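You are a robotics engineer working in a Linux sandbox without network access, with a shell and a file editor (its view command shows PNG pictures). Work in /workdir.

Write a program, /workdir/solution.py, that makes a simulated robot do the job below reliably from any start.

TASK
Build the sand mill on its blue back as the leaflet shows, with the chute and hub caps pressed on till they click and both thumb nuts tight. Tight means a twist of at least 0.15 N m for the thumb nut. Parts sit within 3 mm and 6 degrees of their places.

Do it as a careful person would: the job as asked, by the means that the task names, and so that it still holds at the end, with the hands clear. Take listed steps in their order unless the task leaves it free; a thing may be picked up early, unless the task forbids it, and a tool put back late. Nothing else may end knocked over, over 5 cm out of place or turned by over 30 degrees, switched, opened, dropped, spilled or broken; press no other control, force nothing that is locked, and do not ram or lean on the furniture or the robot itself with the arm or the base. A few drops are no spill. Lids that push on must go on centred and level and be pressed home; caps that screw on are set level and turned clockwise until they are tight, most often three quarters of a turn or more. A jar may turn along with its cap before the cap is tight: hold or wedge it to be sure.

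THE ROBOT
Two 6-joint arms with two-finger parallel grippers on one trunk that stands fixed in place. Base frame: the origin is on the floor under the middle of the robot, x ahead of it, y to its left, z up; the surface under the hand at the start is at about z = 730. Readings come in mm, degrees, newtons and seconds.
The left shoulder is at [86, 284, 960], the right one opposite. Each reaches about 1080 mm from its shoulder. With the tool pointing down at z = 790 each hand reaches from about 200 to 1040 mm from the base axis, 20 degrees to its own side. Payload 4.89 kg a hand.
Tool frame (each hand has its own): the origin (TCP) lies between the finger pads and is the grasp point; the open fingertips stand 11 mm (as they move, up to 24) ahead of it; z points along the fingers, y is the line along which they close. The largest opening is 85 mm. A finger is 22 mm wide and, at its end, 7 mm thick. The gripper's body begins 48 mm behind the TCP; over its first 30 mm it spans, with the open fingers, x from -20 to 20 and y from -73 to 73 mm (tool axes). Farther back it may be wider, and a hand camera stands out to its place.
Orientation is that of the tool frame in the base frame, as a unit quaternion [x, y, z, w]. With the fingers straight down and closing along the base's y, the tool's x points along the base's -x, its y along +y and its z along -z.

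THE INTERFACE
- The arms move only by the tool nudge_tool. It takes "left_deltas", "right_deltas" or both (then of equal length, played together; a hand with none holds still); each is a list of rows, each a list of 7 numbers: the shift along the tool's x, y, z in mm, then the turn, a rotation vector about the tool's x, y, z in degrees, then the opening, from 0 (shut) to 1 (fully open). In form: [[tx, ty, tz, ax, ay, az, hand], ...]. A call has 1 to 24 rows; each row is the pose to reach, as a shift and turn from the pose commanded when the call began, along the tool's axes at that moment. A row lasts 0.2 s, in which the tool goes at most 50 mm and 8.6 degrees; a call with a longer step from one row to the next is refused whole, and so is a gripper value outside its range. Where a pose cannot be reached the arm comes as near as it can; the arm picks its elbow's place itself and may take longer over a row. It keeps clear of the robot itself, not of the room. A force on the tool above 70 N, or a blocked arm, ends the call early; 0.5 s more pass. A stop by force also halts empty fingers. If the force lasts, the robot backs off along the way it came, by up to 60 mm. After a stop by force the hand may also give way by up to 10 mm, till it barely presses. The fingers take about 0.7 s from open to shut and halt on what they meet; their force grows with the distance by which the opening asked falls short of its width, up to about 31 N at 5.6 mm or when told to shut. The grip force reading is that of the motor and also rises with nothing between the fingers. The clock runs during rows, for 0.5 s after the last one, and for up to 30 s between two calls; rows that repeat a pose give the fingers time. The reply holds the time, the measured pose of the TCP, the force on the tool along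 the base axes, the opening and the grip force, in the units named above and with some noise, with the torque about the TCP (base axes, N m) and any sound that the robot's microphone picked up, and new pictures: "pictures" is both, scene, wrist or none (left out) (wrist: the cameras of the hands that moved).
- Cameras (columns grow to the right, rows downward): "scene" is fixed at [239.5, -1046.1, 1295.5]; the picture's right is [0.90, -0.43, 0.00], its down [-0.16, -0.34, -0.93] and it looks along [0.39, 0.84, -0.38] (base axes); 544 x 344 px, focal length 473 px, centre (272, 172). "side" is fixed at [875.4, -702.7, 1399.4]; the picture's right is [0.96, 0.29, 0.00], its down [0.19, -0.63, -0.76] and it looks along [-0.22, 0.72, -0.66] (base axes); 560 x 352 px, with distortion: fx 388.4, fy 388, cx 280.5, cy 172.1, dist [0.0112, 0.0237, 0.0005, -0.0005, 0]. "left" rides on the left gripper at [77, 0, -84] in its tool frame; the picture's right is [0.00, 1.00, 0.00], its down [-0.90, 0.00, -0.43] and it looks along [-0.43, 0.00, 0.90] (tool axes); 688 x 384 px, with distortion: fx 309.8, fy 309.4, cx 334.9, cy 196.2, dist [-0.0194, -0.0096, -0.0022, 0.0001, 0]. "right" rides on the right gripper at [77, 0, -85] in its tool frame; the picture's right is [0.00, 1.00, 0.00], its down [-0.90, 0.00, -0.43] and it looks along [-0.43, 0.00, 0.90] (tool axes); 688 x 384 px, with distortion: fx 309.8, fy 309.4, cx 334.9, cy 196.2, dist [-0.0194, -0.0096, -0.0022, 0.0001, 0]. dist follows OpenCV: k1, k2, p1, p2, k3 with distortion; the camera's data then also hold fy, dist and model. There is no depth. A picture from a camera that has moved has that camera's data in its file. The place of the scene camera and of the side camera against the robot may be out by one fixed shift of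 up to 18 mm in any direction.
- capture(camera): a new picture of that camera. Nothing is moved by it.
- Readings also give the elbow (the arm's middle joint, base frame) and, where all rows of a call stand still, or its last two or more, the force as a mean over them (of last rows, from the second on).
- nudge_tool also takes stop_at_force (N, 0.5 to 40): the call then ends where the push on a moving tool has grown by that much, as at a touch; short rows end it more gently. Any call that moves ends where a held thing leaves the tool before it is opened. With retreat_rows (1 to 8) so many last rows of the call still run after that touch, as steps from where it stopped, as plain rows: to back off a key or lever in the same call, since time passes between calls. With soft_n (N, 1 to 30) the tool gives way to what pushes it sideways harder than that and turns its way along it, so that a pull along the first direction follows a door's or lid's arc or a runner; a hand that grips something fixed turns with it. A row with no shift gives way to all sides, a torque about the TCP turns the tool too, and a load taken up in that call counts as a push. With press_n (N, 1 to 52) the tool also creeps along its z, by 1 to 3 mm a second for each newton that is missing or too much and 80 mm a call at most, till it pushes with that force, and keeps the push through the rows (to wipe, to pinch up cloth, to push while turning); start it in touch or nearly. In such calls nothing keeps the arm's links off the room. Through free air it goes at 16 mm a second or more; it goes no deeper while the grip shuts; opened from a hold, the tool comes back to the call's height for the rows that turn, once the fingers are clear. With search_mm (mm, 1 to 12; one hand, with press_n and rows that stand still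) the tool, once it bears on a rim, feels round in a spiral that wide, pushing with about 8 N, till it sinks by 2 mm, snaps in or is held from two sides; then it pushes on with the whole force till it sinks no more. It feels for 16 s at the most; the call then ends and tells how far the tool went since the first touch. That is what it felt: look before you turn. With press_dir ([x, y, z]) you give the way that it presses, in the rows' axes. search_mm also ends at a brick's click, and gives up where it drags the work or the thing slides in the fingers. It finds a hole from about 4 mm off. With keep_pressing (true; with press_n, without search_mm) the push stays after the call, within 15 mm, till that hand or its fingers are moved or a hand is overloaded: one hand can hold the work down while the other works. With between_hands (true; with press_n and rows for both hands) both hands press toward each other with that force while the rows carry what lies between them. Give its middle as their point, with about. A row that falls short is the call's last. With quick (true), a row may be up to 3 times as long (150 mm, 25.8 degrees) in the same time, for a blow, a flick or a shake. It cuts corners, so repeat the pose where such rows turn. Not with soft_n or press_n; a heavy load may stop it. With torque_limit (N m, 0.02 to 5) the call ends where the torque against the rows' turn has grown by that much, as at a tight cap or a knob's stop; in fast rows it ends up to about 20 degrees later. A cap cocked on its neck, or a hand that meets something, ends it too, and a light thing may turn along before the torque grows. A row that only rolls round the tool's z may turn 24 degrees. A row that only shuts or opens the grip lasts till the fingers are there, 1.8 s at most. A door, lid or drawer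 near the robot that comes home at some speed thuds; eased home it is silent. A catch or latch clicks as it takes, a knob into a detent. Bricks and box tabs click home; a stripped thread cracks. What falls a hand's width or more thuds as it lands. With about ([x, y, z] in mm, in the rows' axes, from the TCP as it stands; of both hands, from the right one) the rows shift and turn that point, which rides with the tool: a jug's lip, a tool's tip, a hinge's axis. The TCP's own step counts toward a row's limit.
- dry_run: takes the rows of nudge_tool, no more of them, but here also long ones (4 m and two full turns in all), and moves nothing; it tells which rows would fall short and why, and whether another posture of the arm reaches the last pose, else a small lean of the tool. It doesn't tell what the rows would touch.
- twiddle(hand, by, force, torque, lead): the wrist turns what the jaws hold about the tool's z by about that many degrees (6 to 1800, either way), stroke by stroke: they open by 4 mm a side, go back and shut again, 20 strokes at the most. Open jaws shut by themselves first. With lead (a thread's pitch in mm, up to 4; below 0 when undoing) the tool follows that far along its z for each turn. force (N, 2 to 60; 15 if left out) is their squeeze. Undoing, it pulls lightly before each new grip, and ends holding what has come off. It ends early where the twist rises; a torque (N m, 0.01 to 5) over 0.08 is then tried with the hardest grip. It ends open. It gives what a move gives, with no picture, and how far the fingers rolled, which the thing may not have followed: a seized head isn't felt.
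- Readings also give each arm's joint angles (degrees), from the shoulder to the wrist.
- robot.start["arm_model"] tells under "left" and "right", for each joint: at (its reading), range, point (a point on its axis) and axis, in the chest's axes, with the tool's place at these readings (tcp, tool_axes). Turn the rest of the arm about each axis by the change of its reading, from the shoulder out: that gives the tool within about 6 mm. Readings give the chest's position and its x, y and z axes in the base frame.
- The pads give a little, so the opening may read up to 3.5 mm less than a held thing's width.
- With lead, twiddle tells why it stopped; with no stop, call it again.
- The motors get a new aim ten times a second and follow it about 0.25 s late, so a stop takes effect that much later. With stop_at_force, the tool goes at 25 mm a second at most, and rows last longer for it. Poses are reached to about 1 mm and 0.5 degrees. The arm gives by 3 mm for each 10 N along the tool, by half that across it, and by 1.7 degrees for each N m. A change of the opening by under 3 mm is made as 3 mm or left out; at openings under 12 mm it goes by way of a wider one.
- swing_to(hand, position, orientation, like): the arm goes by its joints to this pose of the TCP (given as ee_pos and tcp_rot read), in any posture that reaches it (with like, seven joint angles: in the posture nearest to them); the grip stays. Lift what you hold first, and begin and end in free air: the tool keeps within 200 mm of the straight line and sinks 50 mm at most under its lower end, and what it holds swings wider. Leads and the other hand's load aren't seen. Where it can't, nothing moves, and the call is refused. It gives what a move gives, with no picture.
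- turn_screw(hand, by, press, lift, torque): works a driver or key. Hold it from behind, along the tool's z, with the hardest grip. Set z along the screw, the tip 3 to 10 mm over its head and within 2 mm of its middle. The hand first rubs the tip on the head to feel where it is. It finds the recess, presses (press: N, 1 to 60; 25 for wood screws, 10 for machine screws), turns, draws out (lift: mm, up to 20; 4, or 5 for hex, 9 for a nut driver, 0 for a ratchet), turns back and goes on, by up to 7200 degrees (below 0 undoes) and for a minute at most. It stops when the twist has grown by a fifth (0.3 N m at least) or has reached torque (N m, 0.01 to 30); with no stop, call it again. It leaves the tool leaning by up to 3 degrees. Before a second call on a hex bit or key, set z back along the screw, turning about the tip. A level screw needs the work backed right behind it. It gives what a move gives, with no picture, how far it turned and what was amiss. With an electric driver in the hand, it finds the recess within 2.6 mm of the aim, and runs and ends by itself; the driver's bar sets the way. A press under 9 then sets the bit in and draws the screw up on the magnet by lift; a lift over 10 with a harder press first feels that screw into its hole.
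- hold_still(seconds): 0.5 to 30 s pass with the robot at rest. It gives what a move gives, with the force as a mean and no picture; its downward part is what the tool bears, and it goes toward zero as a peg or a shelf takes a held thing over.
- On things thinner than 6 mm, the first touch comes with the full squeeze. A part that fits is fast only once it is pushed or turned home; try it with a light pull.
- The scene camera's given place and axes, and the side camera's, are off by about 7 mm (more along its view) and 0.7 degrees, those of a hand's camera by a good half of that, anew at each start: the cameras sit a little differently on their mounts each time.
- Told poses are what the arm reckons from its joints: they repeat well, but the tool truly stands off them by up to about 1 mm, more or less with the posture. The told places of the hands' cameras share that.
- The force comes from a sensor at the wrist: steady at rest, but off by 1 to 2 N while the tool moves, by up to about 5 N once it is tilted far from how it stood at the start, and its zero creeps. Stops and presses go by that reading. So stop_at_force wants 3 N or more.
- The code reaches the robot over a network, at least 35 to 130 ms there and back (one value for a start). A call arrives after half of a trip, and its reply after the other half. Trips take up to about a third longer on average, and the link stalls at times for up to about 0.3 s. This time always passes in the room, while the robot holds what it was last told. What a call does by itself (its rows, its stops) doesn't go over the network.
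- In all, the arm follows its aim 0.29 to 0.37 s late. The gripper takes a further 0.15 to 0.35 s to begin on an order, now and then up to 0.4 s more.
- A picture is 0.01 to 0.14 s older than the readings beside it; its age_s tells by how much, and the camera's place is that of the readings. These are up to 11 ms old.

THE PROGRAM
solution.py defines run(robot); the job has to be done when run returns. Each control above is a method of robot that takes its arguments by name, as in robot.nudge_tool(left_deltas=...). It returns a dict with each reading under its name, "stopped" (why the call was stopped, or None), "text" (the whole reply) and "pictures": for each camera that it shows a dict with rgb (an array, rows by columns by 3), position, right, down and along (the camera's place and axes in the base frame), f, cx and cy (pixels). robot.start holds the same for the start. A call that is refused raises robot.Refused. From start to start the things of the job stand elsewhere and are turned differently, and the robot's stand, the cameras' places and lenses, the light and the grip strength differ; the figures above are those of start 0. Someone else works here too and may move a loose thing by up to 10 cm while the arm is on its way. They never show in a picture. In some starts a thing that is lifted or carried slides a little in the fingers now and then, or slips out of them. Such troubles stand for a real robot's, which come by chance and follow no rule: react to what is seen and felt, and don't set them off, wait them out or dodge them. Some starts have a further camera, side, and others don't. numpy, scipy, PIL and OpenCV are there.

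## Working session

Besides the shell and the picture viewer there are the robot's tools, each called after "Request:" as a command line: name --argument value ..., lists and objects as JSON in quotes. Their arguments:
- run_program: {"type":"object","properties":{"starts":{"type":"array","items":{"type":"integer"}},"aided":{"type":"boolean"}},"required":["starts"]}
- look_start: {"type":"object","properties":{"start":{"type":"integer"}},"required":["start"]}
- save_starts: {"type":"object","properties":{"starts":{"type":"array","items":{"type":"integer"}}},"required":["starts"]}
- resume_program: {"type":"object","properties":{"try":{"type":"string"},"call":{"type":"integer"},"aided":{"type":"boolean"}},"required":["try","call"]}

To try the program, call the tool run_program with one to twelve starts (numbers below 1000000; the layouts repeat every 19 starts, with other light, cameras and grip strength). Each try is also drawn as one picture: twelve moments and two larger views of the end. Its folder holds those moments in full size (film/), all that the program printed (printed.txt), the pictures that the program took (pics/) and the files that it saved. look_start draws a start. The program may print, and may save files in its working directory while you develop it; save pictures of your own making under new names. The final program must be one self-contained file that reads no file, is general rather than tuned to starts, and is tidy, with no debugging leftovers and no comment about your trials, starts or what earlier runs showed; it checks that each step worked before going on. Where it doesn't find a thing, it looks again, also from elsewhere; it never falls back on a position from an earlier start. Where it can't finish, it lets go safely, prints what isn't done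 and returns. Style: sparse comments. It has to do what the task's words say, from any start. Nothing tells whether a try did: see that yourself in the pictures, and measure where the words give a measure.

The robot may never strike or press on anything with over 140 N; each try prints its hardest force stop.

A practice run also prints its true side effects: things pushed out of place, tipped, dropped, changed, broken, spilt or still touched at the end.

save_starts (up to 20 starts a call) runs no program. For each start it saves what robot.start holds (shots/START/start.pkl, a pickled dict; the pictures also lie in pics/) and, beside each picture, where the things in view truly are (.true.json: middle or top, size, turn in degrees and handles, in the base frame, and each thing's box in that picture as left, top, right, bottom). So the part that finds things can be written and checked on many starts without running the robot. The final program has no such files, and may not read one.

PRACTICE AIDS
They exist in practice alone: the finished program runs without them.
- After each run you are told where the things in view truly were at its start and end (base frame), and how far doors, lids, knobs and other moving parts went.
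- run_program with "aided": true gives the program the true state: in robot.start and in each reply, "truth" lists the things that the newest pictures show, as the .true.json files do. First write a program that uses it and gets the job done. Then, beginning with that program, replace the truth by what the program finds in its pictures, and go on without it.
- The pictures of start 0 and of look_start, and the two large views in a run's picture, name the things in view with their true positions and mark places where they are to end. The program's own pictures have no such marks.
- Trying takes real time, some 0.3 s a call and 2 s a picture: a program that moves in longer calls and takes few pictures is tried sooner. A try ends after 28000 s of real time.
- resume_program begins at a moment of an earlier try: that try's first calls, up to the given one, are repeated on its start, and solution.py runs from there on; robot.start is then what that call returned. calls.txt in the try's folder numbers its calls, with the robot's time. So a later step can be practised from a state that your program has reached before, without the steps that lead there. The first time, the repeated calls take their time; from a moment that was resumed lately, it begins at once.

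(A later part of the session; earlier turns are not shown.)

```bash
cd /workdir; cat src/30_fit.py src/35_find.py
```

```text
# Seeing: shapes are fitted to the edges in the hands' pictures.

class Picture:
    def __init__(self, shot, hand=None, tool=None, opening=None):
        self.rgb, self.hand, self.tool, self.opening = shot['rgb'], hand, tool, opening
        axes = Rotation.from_matrix(np.array([shot['right'], shot['down'], shot['along']]).T)
        self.told = frame(shot['position'], axes.as_matrix())
        self.f = np.array([shot['f'], shot.get('fy', shot['f'])])
        self.middle = np.array([shot['cx'], shot['cy']])
        self.dist = np.array(shot.get('dist', np.zeros(5)), float)
        self.size = np.array(self.rgb.shape[1::-1])
        self.mount = np.eye(4)
        self.own, self.masks = [], None
        smooth = cv2.GaussianBlur(self.rgb.astype(np.float32), (0, 0), .6)
        self.slopes = [cv2.Scharr(smooth, -1, *d, scale=1 / 32) for d in ((1, 0), (0, 1))]
        self.grain = max(.7, float(np.median(norm(self.slopes[0][::3, ::3]))))

    @property
    def camera(self):
        return self.tool @ self.mount if self.hand else self.told

    def sees(self, body):
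        """The body's pose in the camera's frame."""
        return inv(self.mount if body.hand else self.camera) @ body.pose

    def project(self, points):
        x, y = (points[..., i] / np.maximum(points[..., 2], 1) for i in (0, 1))
        k1, k2, p1, p2, k3 = self.dist
        r2 = np.minimum(x * x + y * y, 2.5)
        k = 1 + r2 * (k1 + r2 * (k2 + r2 * k3))
        bent = [x * k + 2 * p1 * x * y + p2 * (r2 + 2 * x * x), y * k + p1 * (r2 + 2 * y * y) + 2 * p2 * x * y]
        return np.stack(bent, -1) * self.f + self.middle

    def pixels(self, points):
        return self.project(carry(inv(self.camera), points))

    def inside(self, uv, border=4):
        return ((uv > border) & (uv < self.size - 1 - border)).all(-1)

    def on_level(self, uv, z):
        K = np.array([[self.f[0], 0, self.middle[0]], [0, self.f[1], self.middle[1]], [0, 0, 1]])
        xy = cv2.undistortPoints(np.array(uv, float).reshape(-1, 1, 2), K, self.dist).reshape(-1, 2)
        rays, eye = at_height(xy, 1) @ self.camera[:3, :3].T, self.camera[:3, 3]
        return eye + rays * ((z - eye[2]) / np.minimum(rays[:, 2], -1e-3))[:, None]

    def sample(self, image, uv):
        grid = uv.reshape(-1, uv.shape[-2], 2).astype(np.float32)
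        out = cv2.remap(image, grid, None, cv2.INTER_LINEAR, borderMode=cv2.BORDER_REPLICATE)
        return out.reshape(uv.shape[:-1] + image.shape[2:])


class Trace:
    """The visible edge points of one body in one picture, and the picture's edges near them."""

    def __init__(self, picture, body, others, reach):
        self.picture, self.body = picture, body
        T = picture.sees(body)
        eye = inv(T)[:3, 3]
        points, tangents = body.shape.edges(eye)
        seen = carry(T, points)
        keep = body.shape.bare & (seen[:, 2] > 20) & picture.inside(picture.project(seen))
        keep[keep] = ~body.shape.hides(points[keep], eye, -.12)
        self.unhidden = keep.sum()
        for other in others:
            if other is not body and other.hand in (None, picture.hand) and keep.any():
                back = inv(picture.sees(other))
                margin = (.5 if body.hand else 1.) if other.hand else -.12
                keep[keep] = ~other.shape.hides(carry(back, seen[keep]), back[:3, 3], margin)
        uv = picture.project(seen)
        along = picture.project(carry(T, points + tangents)) - uv
        keep &= norm(along) > .15 * picture.f[0] / np.maximum(seen[:, 2], 1)
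        self.index = np.flatnonzero(keep)
        self.points, self.uv, along = points[keep], uv[keep], along[keep]
        self.weight = np.minimum(norm(along) / 2, 1)
        along = unit(along)
        self.normal = np.c_[-along[:, 1], along[:, 0]]
        self.found, self.strength = np.zeros((0, 3)), np.zeros((0, 3))
        if len(self.uv):
            self.mark_crowded()
            self.search(along, reach)

    def mark_crowded(self):
        """Edges that run close beside another are found less exactly."""
        i, j = cKDTree(self.uv).query_pairs(3.2, output_type='ndarray').T
        apart = abs(((self.uv[i] - self.uv[j]) * self.normal[i]).sum(1))
        close = (apart > .7) & (abs((self.normal[i] * self.normal[j]).sum(1)) > .9)
        self.weight[np.r_[i[close], j[close]]] *= .25

    def search(self, along, reach):
        steps = np.arange(-reach - 1, reach + 1.1, .5)
        grid = (self.uv[:, None, None] + steps[:, None] * self.normal[:, None, None]
                + np.array([-1.2, 0, 1.2])[:, None, None] * along[:, None, None])
        grid = grid.reshape(len(self.uv), -1, 2)
        slope = sum(self.picture.sample(image, grid) * n[:, None, None]
                    for image, n in zip(self.picture.slopes, self.normal.T))
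        g = norm(slope.reshape(len(self.uv), 3, len(steps), 3).mean(1)) / self.picture.grain
        before, here, after = g[:, :-4], g[:, 2:-2], g[:, 4:]
        peaks = np.where((here >= g[:, 1:-3]) & (here > g[:, 3:-1]) & (here > 2), here, 0)
        curve = np.minimum(before - 2 * here + after, -1e-6)
        place = steps[2:-2] + np.clip((before - after) / (2 * curve), -.5, .5)
        best = np.argsort(-peaks, 1)[:, :3]
        self.found = np.take_along_axis(place, best, 1)
        self.strength = np.take_along_axis(peaks, best, 1)

    def misses(self, scale):
        """For each point: pixels from the likeliest edge, that edge's strength, and the point."""
        seen = carry(self.picture.sees(self.body), self.points)
        moved = ((self.picture.project(seen) - self.uv) * self.normal).sum(1)
        off = moved[:, None] - self.found
        best = np.argmax(self.strength ** .7 / (1 + (off / scale) ** 2), 1)[:, None]
        return np.take_along_axis(off, best, 1)[:, 0], np.take_along_axis(self.strength, best, 1)[:, 0], seen

    def equations(self, scale):
        """Misses, weights, and how the misses change as the body or the camera moves."""
        miss, strength, seen = self.misses(2 * scale)
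        weight = self.weight * strength ** 2 / (strength ** 2 + 36) / (1 + (miss / scale) ** 2) ** 2
        n = self.normal * self.picture.f / seen[:, 2:]
        pull = np.c_[n, -(n * seen[:, :2]).sum(1) / seen[:, 2]]
        own = pull @ self.picture.sees(self.body)[:3, :3]
        by_body = np.c_[own, np.radians(np.cross(self.points, own))]
        return miss, weight, by_body, -np.c_[pull, np.radians(np.cross(seen, pull))]

    def hits(self):
        miss, strength, _ = self.misses(1.)
        return (abs(miss) < 1) & (strength > 2.5)


def freedom(spread, about=np.eye(4)):
    """A body's likely errors (3 shifts, 3 turns), given along the axes of a frame within the body."""
    R, p = about[:3, :3], about[:3, 3]
    lever = np.radians(np.cross(p, R.T).T)
    return np.block([[R, lever], [np.zeros((3, 3)), R]]) * np.array(spread, float)


WIDE = ((9, 4), (7, 3), (4, 1.5), (3, 1), (2, .7))
NEAR = ((5, 2), (3, 1), (2, .7))


def refine(pictures, free, scenery=(), steps=NEAR, mount=None):
    """Moves the bodies in `free` (body: its freedom) onto the pictures' edges; returns their traces.

    With `mount`, a freedom too, the camera's place on the hand is fitted as well."""
    bodies = list(free)
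    blocks = [free[b] for b in bodies]
    if mount is not None:
        blocks += [mount] + [freedom([.2] * 3 + [.05] * 3)] * len(pictures)
    x = np.zeros(6 * len(blocks))
    everything = bodies + [b for b in scenery if b not in free]
    for reach, scale in steps:
        traces = [(i, j, Trace(p, b, everything + p.own, reach))
                  for i, b in enumerate(bodies) for j, p in enumerate(pictures)]
        traces = [(i, j, t) for i, j, t in traces if len(t.uv)]
        for _ in range(3):
            H, g = np.eye(len(x)), x.copy()
            for i, j, trace in traces:
                miss, weight, by_body, by_camera = trace.equations(scale)
                used = {i: by_body}
                if bodies[i].base in free:
                    used[bodies.index(bodies[i].base)] = by_body @ freedom([1] * 6, inv(bodies[i].local))
                if mount is not None:
                    used.update({len(bodies): by_camera, len(bodies) + 1 + j: by_camera})
                J = np.hstack([used[k] @ blocks[k] for k in used])
                columns = np.concatenate([np.arange(6 * k, 6 * k + 6) for k in used])
                H[np.ix_(columns, columns)] += J.T @ (J * weight[:, None])
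                g[columns] += J.T @ (weight * miss)
            step = -np.linalg.solve(H, g)
            x += step
            moves = [twist(block @ s) for block, s in zip(blocks, step.reshape(-1, 6))]
            for body, move in zip(bodies, moves):
                body.pose = body.pose @ move
            for picture, move in zip(pictures, moves[len(bodies) + 1:]):
                picture.mount = picture.mount @ moves[len(bodies)]
                picture.tool = picture.tool @ picture.mount @ move @ inv(picture.mount)
    return {b: [t for i, _, t in traces if bodies[i] is b] for b in bodies}


def support(traces, least=12):
    """The share of a body's visible edge points that lie on edges of the pictures."""
    hits = np.concatenate([t.hits() for t in traces] + [np.zeros(0)])
    return hits.sum() / max(len(hits), least)



# Finding: a shape's outline is matched with the patches of its colour.

HUES = {'blue': (208, 240, .28), 'orange': (12, 33, .64), 'yellow': (38, 68, .58), 'red': (-8, 10, .6),
        'green': (112, 155, .4), 'teal': (158, 197, .36), 'pink': (-44, -8, .26), 'purple': (250, 308, .26)}


def colour_masks(picture):
    hsv = cv2.cvtColor(cv2.GaussianBlur(picture.rgb, (0, 0), .8).astype(np.float32) / 255, cv2.COLOR_RGB2HSV)
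    hue, saturation, value = hsv.transpose(2, 0, 1)
    hand = np.zeros(hue.shape, np.uint8)
    for body in picture.own:
        for solid in body.shape.solids[:6]:
            seen = carry(picture.sees(body), solid.skin(6))
            cv2.fillConvexPoly(hand, cv2.convexHull(picture.project(seen[seen[:, 2] > 15]).astype(np.int32)), 1)
    black = cv2.morphologyEx(((value < .22) & (saturation < .45)).astype(np.uint8), cv2.MORPH_OPEN, np.ones((7, 7)))
    hand = cv2.dilate(hand | black & cv2.dilate(hand, np.ones((81, 301))), np.ones((5, 5))) > 0
    masks = {name: ((hue - low) % 360 < high - low) & (saturation > least) & (value > .07)
             for name, (low, high, least) in HUES.items()}
    woody, glare = (hue > 26) & (hue < 64) & (saturation < .58) & ~hand, value > .98
    sure = woody & (saturation > .23) & (hue < 46) & ~glare
    pale = .66 * np.median(np.r_[saturation[sure], .38])
    masks['wood'] = woody & (saturation > np.where(glare, pale / 3, pale))
    masks['wood'] &= value > .55 * np.percentile(np.r_[value[sure], .4], 80)
    masks['grey'] = (saturation < pale) & (value > .1) & ~hand & ~masks['wood']
    whiteness, ground = value * (1 - saturation), (masks['wood'] | masks['grey']).astype(np.float32)
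    around = cv2.blur(whiteness * ground, (121, 121)) / (cv2.blur(ground, (121, 121)) + 1e-3)
    masks['white'] = masks['grey'] & (whiteness > 1.2 * around)
    masks['hand'], masks['glare'] = hand, whiteness > .95
    masks['grey'] &= ~masks['glare']
    return masks


def colours(picture, colour):
    """Where the picture shows the colour, and where it would unless something is in front."""
    if not picture.masks:
        picture.masks = colour_masks(picture)
    masks = picture.masks
    if (colour,) not in masks:
        front = [masks[c] for c in HUES if c != colour and (c != 'blue' or colour in ('grey', 'wood'))]
        front += [masks['white' if colour in HUES else 'glare']]
        masks[colour,] = masks[colour] | ~(np.any(front, 0) | masks['hand'])
    return masks[colour], masks[colour,]


def overlap(picture, thing):
    """Pixel counts within the thing's outline (its colour, in view, all) and round it (its colour, in view)."""
    seen = carry(picture.sees(thing), thing.shape.corners)
    if seen[:, 2].min() < 15:
        return np.zeros(5)
    uv = picture.project(seen)
    halo = int(min(2 + thing.shape.size / 6, 14) * picture.f[0] / seen[:, 2].mean()) + 1
    low = np.clip(uv.min(0) - halo, 0, picture.size).astype(int)
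    high = np.clip(uv.max(0) + halo + 1, 0, picture.size).astype(int)
    if (high - low).min() < 2:
        return np.zeros(5)
    outline = np.zeros((high - low)[::-1], np.uint8)
    for corners in np.split(np.round(4 * (uv - low)).astype(np.int32), thing.shape.splits):
        cv2.fillConvexPoly(outline, cv2.convexHull(corners), 1, shift=2)
    near = cv2.dilate(outline, np.ones((2 * halo + 1,) * 2, np.uint8)) > outline
    shown, open_view = (m[low[1]:high[1], low[0]:high[0]] for m in colours(picture, thing.colour))
    outline = outline > 0
    return np.array([np.count_nonzero(m) for m in (outline & shown, outline & open_view, outline,
                                                   near & shown, near & open_view)])


def likeness(pictures, thing, strict=False):
    counts = np.array([overlap(p, thing) for p in pictures])
    hit, inside, _, spill, around = counts.sum(0)
    return hit / (inside + spill + .1 * counts[:, 2].max() + 10) * (1 - strict * spill / (around + 10))


def climb(pictures, thing, ways, rounds=3):
    """Moves the thing along the ways (pose -> pose, by an amount) for as long as its likeness grows."""
    best, pose = likeness(pictures, thing), thing.pose
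    for size in .5 ** np.arange(rounds):
        for _ in range(8):
            before = best
            for way, amount in itertools.product(ways, (size, -size)):
                thing.pose = way(pose, amount)
                score = likeness(pictures, thing)
                if score > best:
                    best, pose = score, thing.pose
            if best < before + 1e-3:
                break
    thing.pose = pose
    return best


def slides(thing):
    step = 2 + thing.shape.size / 12

    def spin(pose, amount):
        centre = carry(pose, thing.shape.centre)
        return shift(*centre) @ turn(z=amount * np.degrees(step / thing.shape.size)) @ shift(*-centre) @ pose
    return [lambda pose, a: shift(x=a * step) @ pose, lambda pose, a: shift(y=a * step) @ pose, spin]


def level(thing, spread=3., rise=0., tilt=0.):
    """The freedom of a thing that lies on something level."""
    spin = min(np.degrees(spread / thing.shape.size) * 2, 6)
    return freedom([spread, spread, rise, tilt, tilt, spin], inv(thing.pose) @ shift(*thing.centre))


def patches(picture, colour):
    """The middle and the area of each patch of a colour."""
    mask = cv2.morphologyEx(colours(picture, colour)[0].astype(np.uint8), cv2.MORPH_CLOSE, np.ones((3, 3)))
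    _, _, stats, middles = cv2.connectedComponentsWithStats(mask)
    return [(middle, area) for middle, area in zip(middles[1:], stats[1:, cv2.CC_STAT_AREA]) if area > 40]


def resting(shape, rest, spot, yaw):
    """The pose of a shape that rests that way up, with its middle over the spot."""
    return flat(*spot, yaw) @ shift(*-carry(rest, shape.centre)[:2], -carry(rest, shape.corners)[:, 2].min()) @ rest


def best_pose(pictures, thing, poses, scenery, keep=3):
    """Sets the thing where it best matches the pictures, setting out from the poses; returns how well."""
    def score(pose):
        thing.pose = pose
        return likeness(pictures, thing)
    starts, results = [], [(0, 0, poses[0])]
    for value, i in sorted(((score(pose), i) for i, pose in enumerate(poses)), reverse=True):
        if value > .15 and len(starts) < keep and all(
                norm(untwist(inv(pose) @ poses[i])) > 14 + thing.shape.size / 10 or pose[2, 3] != poses[i][2, 3]
                for pose in starts):
            starts.append(poses[i])
    for thing.pose in starts:
        if climb(pictures, thing, slides(thing)) < max(.4, results[0][1] - .15):
            continue
        clearest = sorted(pictures, key=lambda p: -overlap(p, thing)[0])[:2]
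        edges = support(refine(clearest, {thing: level(thing)}, scenery)[thing])
        value = likeness(pictures, thing, strict=True)
        results = sorted(results + [(value + edges / 2, value, thing.pose)], key=lambda r: -r[0])
    thing.pose = results[0][2]
    return results[0][0]


def seek(pictures, kind, colour, floors, scenery, rests=(np.eye(4),)):
    """Things of that kind in the pictures, the likeliest first, each with its score."""
    def possible(spot, picture):
        return norm(spot[:2]) < 1300 and not any(
            b.shape.hides(carry(inv(b.pose), [spot]), inv(picture.sees(b))[:3, 3], 0)[0]
            for b in scenery if b.kind == 'leaflet')
    shape, found, tried = SHAPES[kind], [], []
    blobs = [(area, i, middle) for i, p in enumerate(pictures) for middle, area in patches(p, colour)]
    for area, i, middle in sorted(blobs, key=lambda blob: -blob[0]):
        picture, thing = pictures[i], Thing(kind, colour)
        spot = picture.on_level(middle, TABLE + min(shape.centre[2], 20))[0]
        if not possible(spot, picture) or any(norm(spot[:2] - other[:2]) < 5 + shape.size / 3 for other in tried):
            continue
        thing.pose = resting(shape, rests[0], [*spot[:2], floors(spot)[0]], 0)
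        if not .25 < area / (overlap(picture, thing)[2] + 1) < 4:
            continue
        poses = [resting(shape, rest, [*spot[:2], z], yaw) for rest in rests for z in floors(spot)
                 for yaw in range(0, PERIOD.get(kind, 360) if rest is rests[0] else 360, 15)]
        score = best_pose(pictures, thing, poses, scenery)
        tried.append(spot)
        if score > .5 and possible(thing.centre, picture) and picture.inside(picture.pixels(thing.centre)):
            tried.append(thing.centre)
            found.append((score, thing))
    found.sort(key=lambda f: -f[0])
    return [(score, thing) for i, (score, thing) in enumerate(found)
            if all(norm(thing.centre - other.centre) > shape.size for _, other in found[:i])]


def seek_stands(pictures, tray, scenery):
    """The row of the axles' sockets has the colour of its tray and is found by their round edges."""
    xy = np.stack(np.meshgrid(np.arange(-115., 116), np.arange(-125., 126)), -1)
    points = carry(tray.pose, at_height(xy.reshape(-1, 2), TRAY_FLOOR + SOCKET_TOP))
    votes, views = np.zeros(xy.shape[:2]), np.zeros(xy.shape[:2])
    for picture in pictures:
        uv = picture.pixels(points).reshape(xy.shape)
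        plain = colours(picture, 'grey')[0] & ~picture.masks['white']
        plain = picture.sample(plain.astype(np.float32), uv) * picture.inside(uv) > .5
        plain = cv2.erode(plain.astype(np.uint8), cv2.getStructuringElement(cv2.MORPH_ELLIPSE, (21, 21)))
        grey = cv2.GaussianBlur(np.log(picture.sample(picture.rgb.astype(np.float32), uv).mean(2) + 5), (0, 0), .7)
        slope = np.stack(np.gradient(grey - cv2.GaussianBlur(grey, (0, 0), 2.5))[::-1], -1)
        slope /= norm(slope)[..., None] + .015
        rounds = [np.roll(abs(slope @ out) - abs(slope @ [-out[1], out[0]]),
                          tuple(-np.round(8.8 * out[::-1]).astype(int)), (0, 1)) for out in ring(24)]
        weight = plain * (300 / norm(picture.camera[:3, 3] - points).reshape(plain.shape)) ** 4
        votes += weight * np.mean(rounds, 0)
        views += weight
    votes = cv2.GaussianBlur(votes / (views + .2), (0, 0), .8)
    rows = []
    for angle in np.radians([-2, -1, 0, 1, 2, 88, 89, 90, 91, 92]):
        pitch = np.round(SOCKET_PITCH * np.array([np.cos(angle), np.sin(angle)])).astype(int)
        three = [cv2.warpAffine(votes, np.c_[np.eye(2), k * pitch], votes.shape[::-1]) for k in (-1, 0, 1)]
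        scores = (np.mean(three, 0) + np.min(three, 0)) / 2
        rows.append((scores.max(), xy.reshape(-1, 2)[scores.argmax()], pitch))
    score, middle, pitch = max(rows, key=lambda row: row[0])
    return [(score, Thing('stand', None, tray.pose @ shift(*middle + k * pitch, TRAY_FLOOR))) for k in (-1, 0, 1)]


def best_fit(pictures, thing, poses, free, scenery, steps=NEAR):
    """Fits the thing's edges, setting out from each of the poses; keeps the best fit and returns its support."""
    results = []
    for thing.pose in poses:
        results.append((support(refine(pictures, {thing: free}, scenery, steps)[thing]), thing.pose))
    edges, thing.pose = max(results, key=lambda r: r[0])
    return edges
```

```bash
cd /workdir; cat src/50_arm.py src/60_bench.py
```

```text
# Moving.

OVERHEAD = TABLE + 85
GIVE = .52  # mm that the arm yields for each newton


class Chain:
    """An arm's kinematics, from the model that the robot gives."""

    def __init__(self, model, chest):
        self.real = [i for i, axis in enumerate(model['axis']) if any(axis)]
        self.zero = np.array(model['at'])[self.real]
        self.range = np.array(model['range'])[self.real]
        self.points = carry(chest, np.array(model['point'])[self.real])
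        self.axes = unit(np.array(model['axis'])[self.real] @ chest[:3, :3].T)
        self.tool = chest @ frame(model['tcp'], Rotation.from_matrix(np.array(model['tool_axes']).T).as_matrix())
        self.base = self.points[0]

    def forward(self, q):
        """The tool's pose, and each joint's place and axis."""
        turns = Rotation.from_rotvec(self.axes * (q - self.zero)[:, None], degrees=True).as_matrix()
        T, points, axes = np.eye(4), [], []
        for R, point, axis in zip(turns, self.points, self.axes):
            points.append(T[:3, :3] @ point + T[:3, 3])
            axes.append(T[:3, :3] @ axis)
            T = T @ frame(point - R @ point, R)
        return T @ self.tool, np.array(points), np.array(axes)

    def solve(self, goal, seed=None):
        """Joint angles for a pose in the arm's usual posture, or None."""
        q = (self.zero if seed is None else seed).copy()
        for _ in range(40):
            T, points, axes = self.forward(q)
            sense = np.sign(axes[-1] @ T[:3, 2])
            E = T[:3, :3].T @ goal[:3, :3]
            roll = np.degrees(np.arctan2(E[1, 0] - E[0, 1], E[0, 0] + E[1, 1]))
            if abs(roll) > 20:
                q[-1] += sense * roll
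                continue
            error = np.r_[goal[:3, 3] - T[:3, 3], 300 * T[:3, :3] @ Rotation.from_matrix(E).as_rotvec()]
            if norm(error) < .5:
                q[-1] = wrap(q[-1])
                return q if ((q > self.range[:, 0] + 3) & (q < self.range[:, 1] - 3)).all() else None
            J = np.r_[np.cross(axes, T[:3, 3] - points).T, 300 * axes.T]
            step = np.degrees(np.linalg.solve(J.T @ J + 30 * np.eye(len(q)), J.T @ error))
            if abs(step).max() < .02:
                break
            q += step / max(1, abs(step).max() / 25)
            q[2] = max(q[2], 3)
        return None


class Arm:
    def __init__(self, link, hand):
        self.link, self.hand = link, hand
        start = link.reply
        chest = frame(start['chest position'], np.array(start['chest axes']).T)
        self.chain = Chain(start['arm_model'][hand], chest)
        self.order = 1.
        self.mount = inv(self.pose) @ Picture(start['pictures'][hand]).told
        self.sense = np.sign(self.chain.axes[-1] @ self.chain.tool[:3, 2])
        self.aim, self.evidence, self.sunk = self.pose, 1, 0.
        self.held, self.calibrated, self.station = None, False, self.pose

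    def reading(self, name):
        return self.link.reply[f'{self.hand}_{name}']

    @property
    def pose(self):
        return frame(self.reading('ee_pos'), Rotation.from_quat(self.reading('tcp_rot')).as_matrix())

    @property
    def opening(self):
        return self.reading('gripper_width')

    @property
    def joints(self):
        return np.array(self.reading('joint angles'))[self.chain.real]

    @property
    def wrist(self):
        """The last joint's angle, counted round the tool's z."""
        return self.sense * self.joints[-1]

    @property
    def force(self):
        return np.array(self.link.reply.get(f'{self.hand}_mean force', self.reading('contact_force')))

    @property
    def twist(self):
        return self.reading('torque')[2]

    @property
    def load(self):
        """Corners of the hand and of what it holds, in the tool frame."""
        held = [carry(self.held.pose, self.held.shape.corners)] if self.held else []
        return np.vstack([whole_hand(30).corners, *held])

    def holds(self, kind):
        return -3.5 < self.opening - HOLDS[kind].width < 2

    def play(self, poses, **options):
        steps = [inv(self.aim) @ pose for pose in poses]
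        rows = [[*map(float, untwist(step)), float(self.order)] for step in steps]
        reply = self.link.call('nudge_tool', **{f'{self.hand}_deltas': rows}, **options)
        self.track(poses[-1], reply['stopped'])
        return reply['stopped']

    def track(self, goal, lost):
        """Keeps an estimate of the commanded pose, round which the measured one scatters."""
        way, error = norm(untwist(inv(self.aim) @ goal)), untwist(inv(goal) @ self.pose)
        if lost or norm(error[:3]) > 1.6 or norm(error[3:]) > .9:
            self.aim, self.evidence = self.pose, 1
        elif way > .5:
            self.evidence = 1 + 1 / (1 / self.evidence + (way / 150) ** 2)
            self.aim = goal @ twist(error / self.evidence)
        else:
            self.aim = goal

    def line(self, start, goal, stride=35.):
        """Poses along a straight way, with the wrist rolling in the sense that its joint allows."""
        q = self.chain.solve(goal, self.joints)
        roll = 0. if q is None else self.sense * (q[-1] - self.joints[-1])
        rest = untwist(inv(start) @ goal @ turn(z=-roll))
        n = int(max(norm(rest[:3]) / stride, (norm(rest[3:]) + abs(roll)) / 8)) + 1
        return [start @ twist(rest * i / n) @ turn(z=roll * i / n) for i in range(1, n + 1)]

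    def follow(self, poses, rest=1, **options):
        """Goes through the poses; returns why it was stopped, or None."""
        while len(poses) + rest > 24:
            batch, poses = poses[:18], poses[18:]
            stopped = self.play(batch, **options)
            if stopped:
                return stopped
        return self.play(poses + poses[-1:] * rest, **options)

    def move(self, goal, stride=35., **options):
        return self.follow(self.line(self.aim, goal, stride), **options)

    def rise(self, height, stride=10.):
        return self.move(shift(z=height) @ self.aim, stride)

    def roll(self, angle, step=23.5, **options):
        n = int(abs(angle) / step) + 1
        return self.follow([self.aim @ turn(z=angle * i / n) for i in range(1, n + 1)], **options)

    def press(self, force, angle=0., step=23.5, rest=4, **options):
        """Pushes straight down; the commanded pose then lies deeper than the tool, by the arm's give."""
        before, wrist = self.aim, self.wrist
        stopped = self.roll(angle, step, rest=rest, press_n=force, press_dir=list(-before[2, :3]), **options)
        self.sunk = GIVE * max(self.force[2], 0)
        rolled = self.wrist - wrist if stopped else angle
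        self.aim = shift(z=self.pose[2, 3] - self.sunk - before[2, 3]) @ before @ turn(z=rolled)
        return stopped

    def ease(self):
        if self.sunk:
            self.rise(self.sunk, 4)
        self.sunk = 0.

    def preset(self, opening):
        """Sets the opening that the fingers take on during the next move."""
        self.order = float(np.clip(opening / 85, 0, 1))

    def grip(self, opening):
        self.preset(opening)
        self.play([self.aim] * 3)

    def look(self):
        picture = Picture(self.link.capture(self.hand), self.hand, self.pose, self.opening)
        picture.mount = self.mount
        picture.own = [Body(fingers(self.opening), np.eye(4), self.hand)]
        return picture

    def distance(self, point):
        return norm(point[..., :2] - self.chain.base[:2])

    def facing(self, point):
        return bearing(point[:2] - self.chain.base[:2])

    def reaches(self, pose, bend=16):
        """Whether the arm gets there with its elbow still bent that far."""
        q = self.chain.solve(pose) if self.distance(pose[:3, 3]) < 1100 else None
        return q is not None and q[2] > bend

    def bulk(self, tool):
        """Balls (x, y, z, radius) that fill the arm and its hand at that pose."""
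        _, joints, _ = self.chain.forward(self.chain.solve(tool))
        line = np.vstack([joints[2:5], carry(tool, [(0, 0, -242), (0, 0, -140)])])
        links = np.vstack([np.linspace(a, b, int(norm(b - a) / 30) + 2) for a, b in zip(line, line[1:])])
        hand = carry(tool, whole_hand(30).skin[::2])
        return np.r_[np.c_[links, np.full(len(links), 60)], np.c_[hand, np.zeros(len(hand))]]

    def is_free(self, poses):
        """Whether the robot would go through the poses without falling short."""
        rows = [[*map(float, untwist(inv(self.aim) @ pose)), self.order] for pose in poses]
        return 'fall short' not in self.link.robot.dry_run(**{f'{self.hand}_deltas': rows})['text']

    def viewpoint(self, target, distance, heading=0, lean=0):
        """A pose with the target on the camera's axis; the hand leans out as far as it has to."""
        for more in range(0, 41, 8):
            T = turn(z=self.facing(target)) @ turn(y=-lean - more) @ turn(z=heading) @ DOWN
            camera = T @ self.mount
            far = max(distance, (OVERHEAD + 30 - target[2] + camera[2, 3]) / -camera[2, 2])
            T[:3, 3] = target - carry(camera, [0, 0, far])
            if self.reaches(T, 25):
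                return T
        return None


class Link:
    """The robot, its newest readings and the sounds that it has heard."""

    def __init__(self, robot):
        self.robot, self.reply, self.heard = robot, robot.start, ''

    def call(self, name, **arguments):
        self.reply = getattr(self.robot, name)(**arguments)
        self.heard += str(self.reply.get('heard') or '')
        return self.reply

    def capture(self, camera):
        self.reply = {**self.reply, **self.robot.capture(camera=camera)}
        return self.reply['pictures'][camera]


# What is known of the table and the things on it.

class Bench:
    def __init__(self, back):
        self.back, self.things, self.views = back, [back], []

    def loose(self, kind, colour=None):
        return [t for t in self.things
                if t.kind == kind and colour in (None, t.colour) and not t.base and not t.hand]

    def supply(self, kind, colour):
        return self.loose(kind, colour) + self.loose('stand') * (kind == 'axle')

    def built(self, kind):
        return [t for t in self.things if t.kind == kind and t.base]

    @property
    def movable(self):
        return [t for t in self.things if t.kind in HOLDS and t is not self.back and not t.base and not t.hand]

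    @property
    def scenery(self):
        return [t for t in self.things if t.kind != 'tray']

    def floor(self, point):
        for thing in [self.back] + self.loose('tray'):
            if thing.shape.solids[0].gap(at_height(carry(inv(thing.pose), [point])[:, :2], 2))[0] < 0:
                return TABLE + (PLATE if thing is self.back else TRAY_FLOOR)
        return TABLE

    def floors(self, kind, point):
        """The heights at which a part may lie there; the cross bar has rails on its tray."""
        floor = self.floor(point)
        return [floor + RAILS] * (kind == 'bar' and floor == TABLE + TRAY_FLOOR) + [floor]

    def seat(self, part, seat):
        part.base, part.local, part.seat = self.back, seat, seat

    def fit_mill(self, pictures, free, steps=NEAR):
        """Fits the back together with the parts on it; returns the traces."""
        for part in self.things:
            if part.base:
                part.local = part.seat
                if part.kind in PLAY and part not in free:
                    free = {**free, part: freedom(PLAY[part.kind], shift(POSTS[0][0] * (part.kind == 'bar')))}
        traces = refine(pictures, free, self.scenery, steps)
        traces['mill'] = [t for body in free for t in traces[body] if not body.hand]
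        return traces

    def skins(self, skip=None):
        return np.vstack([carry(t.pose, t.shape.skin) for t in self.things if t is not skip and not t.hand])

    def room(self, tool, opening, skins):
        """How far the hand at that pose stays from the things and, counted threefold, from the floor."""
        hand = whole_hand(opening)
        points = carry(inv(tool), skins)
        points = points[((points > hand.low - 10) & (points < hand.high + 10)).all(1)]
        corners = carry(tool, hand.corners)
        lowest = corners[corners[:, 2].argmin()]
        return min(hand.gap(points).min(initial=10), 3 * (lowest[2] - self.floor(lowest)))

    def missing(self):
        """The kinds and colours of parts that are neither built in nor known to lie somewhere."""
        known = [('axle' if t.kind == 'stand' else t.kind, t.colour) for t in self.things]
        wanted = [step[:2] for step in STEPS]
        return [part for part in dict.fromkeys(wanted) if known.count(part) < wanted.count(part)]

    def forget(self, thing):
        self.things = [t for t in self.things if t is not thing]

    def add(self, found, least, most):
        for score, thing in found:
            same = [t for t in self.things if (t.kind, t.colour) == (thing.kind, thing.colour)]
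            taken = any(norm(t.centre - thing.centre) < .75 * max(t.shape.size, thing.shape.size)
                        for t in self.things if t.colour == thing.colour and not t.hand)
            if score > least and len(same) < most and not taken:
                self.things.append(thing)

    def in_view(self, picture, thing):
        eye, points = picture.camera[:3, 3], carry(thing.pose, thing.shape.skin[::5])
        clear = picture.inside(picture.pixels(points))
        if clear.mean() < .7 or norm(thing.centre - eye) > 400 + thing.shape.size:
            return False
        for other in self.scenery:
            if other is not thing and not other.hand and thing.kind != 'tray':
                clear &= ~other.shape.hides(carry(inv(other.pose), points), carry(inv(other.pose), eye), 0)
        _, shown, whole, _, _ = overlap(picture, thing)
        return clear.mean() > .7 and shown > .5 * whole > 60

    def check(self, pictures):
        """Follows loose things that have shifted a little, and forgets those that are gone."""
        for thing in list(self.things):
            if not thing.colour or thing.base or thing.hand or thing.kind in ('back', 'leaflet'):
                continue
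            showing, before = [p for p in pictures if self.in_view(p, thing)], thing.pose
            if not showing or likeness(showing, thing) > (.8 if thing.kind == 'tray' else .55):
                continue
            if best_pose(showing, thing, [before], self.scenery) < sure(thing.colour):
                thing.pose = before
                if likeness(showing, thing) < (.6 if thing.kind == 'tray' else .2):
                    self.forget(thing)
            if thing.kind == 'tray' and (thing not in self.things or norm(before - thing.pose)[:2].max() > 6):
                for stand in self.loose('stand') + self.loose('socket'):
                    if norm(stand.pose[:2, 3] - before[:2, 3]) < thing.shape.size:
                        self.forget(stand)

    def shows(self, picture, part):
        """Fits a loose part to a close picture; returns whether it is there."""
        if part.kind == 'stand':
            poses = [shift(x, y) @ part.pose for x, y in itertools.product((0, -3, 3), repeat=2)]
            best_fit([picture], part, poses, level(part, 1.5), self.scenery)
            trace = Trace(picture, part, self.scenery + picture.own, 2)
            upper = trace.points[:, 2] > SOCKET_TOP + 1
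            socket, axle = (trace.hits()[among].sum() / max(among.sum(), 12) for among in (~upper, upper))
            if socket > .6 and axle < .3:
                self.things.append(Thing('socket', None, part.pose))
            return socket + axle > 1.1 and axle >= .3
        free = level(part, 3, *((1, 2) if part.kind == 'bar' else (0, 0)))
        edges = best_fit([picture], part, [part.pose], free, self.scenery, WIDE[1:])
        return edges > .45 and likeness([picture], part) + edges / 2 > sure(part.colour) - .1

    def take_stock(self, pictures):
        self.check(pictures)
        if not self.loose('leaflet'):
            leaflet, outward = Thing('leaflet', 'grey'), bearing(self.back.centre)
            poses = [flat(*self.back.pose[:3, 3], outward + yaw) @ shift(far, aside) @ turn(y=27)
                     for yaw in (-20, 0, 20) for far in range(130, 400, 30) for aside in (-100, 0, 100)]
            self.add([(best_pose(pictures, leaflet, poses, [self.back]), leaflet)], 1, 1)
        if len(self.loose('tray')) < 2:
            self.add(seek(pictures, 'tray', 'grey', lambda point: [TABLE], self.scenery), 1, 2)
        for kind, colour in self.missing():
            count = [step[:2] for step in STEPS].count((kind, colour))
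            if colour:
                found = seek(pictures, kind, colour, functools.partial(self.floors, kind), self.scenery)
                self.add(found, sure(colour), count)
            for tray in self.loose('tray') * (kind == 'axle'):
                stands = count - sum(t.kind == kind for t in self.things)
                self.add(seek_stands(pictures, tray, self.scenery), .125, stands)

    def open_ground(self, cell=5):
        """A function that tells how far points on the table are from its edge, and from the nearest tray."""
        corner = self.back.pose[:2, 3] - 450
        xy = corner + cell * np.stack(np.meshgrid(*[np.arange(900 // cell)] * 2, indexing='ij'), -1)
        points = at_height(xy.reshape(-1, 2), TABLE)
        wood, other = np.zeros((2, *xy.shape[:2]))
        for picture in self.views:
            seen = carry(inv(picture.camera), points).reshape(*xy.shape[:2], 3)
            uv = picture.project(seen)
            valid = picture.inside(uv) & (seen[..., 2] > 50)
            shown, open_view = (picture.sample(m.astype(np.float32), uv) * valid for m in colours(picture, 'wood'))
            wood, other = wood + shown, other + open_view - shown
        table, taken = (wood > .5) & (wood > 2 * other), np.zeros(wood.shape, bool)
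        for thing in self.things:
            if not thing.hand and not thing.base and thing.kind != 'leaflet':
                low, high = thing.shape.low, thing.shape.high
                local = carry(inv(thing.pose), at_height(points[:, :2], thing.centre[2]))
                gap = (abs(local - (low + high) / 2) - (high - low) / 2).max(1).reshape(wood.shape)
                table |= gap < 12
                taken |= (gap < cell / 2) & (thing.kind == 'tray')
        table = cv2.morphologyEx(table.astype(np.uint8), cv2.MORPH_CLOSE, np.ones((5, 5)))
        fields = np.stack([cell * cv2.distanceTransform(m.astype(np.uint8), cv2.DIST_L2, 5) for m in (table, ~taken)])

        def gaps(points):
            index = np.clip(np.round((points[..., :2] - corner) / cell).astype(int), 0, len(table) - 1)
            return fields[:, index[..., 0], index[..., 1]]
        return gaps


def sure(colour):
    return .75 if colour == 'white' else .97
```

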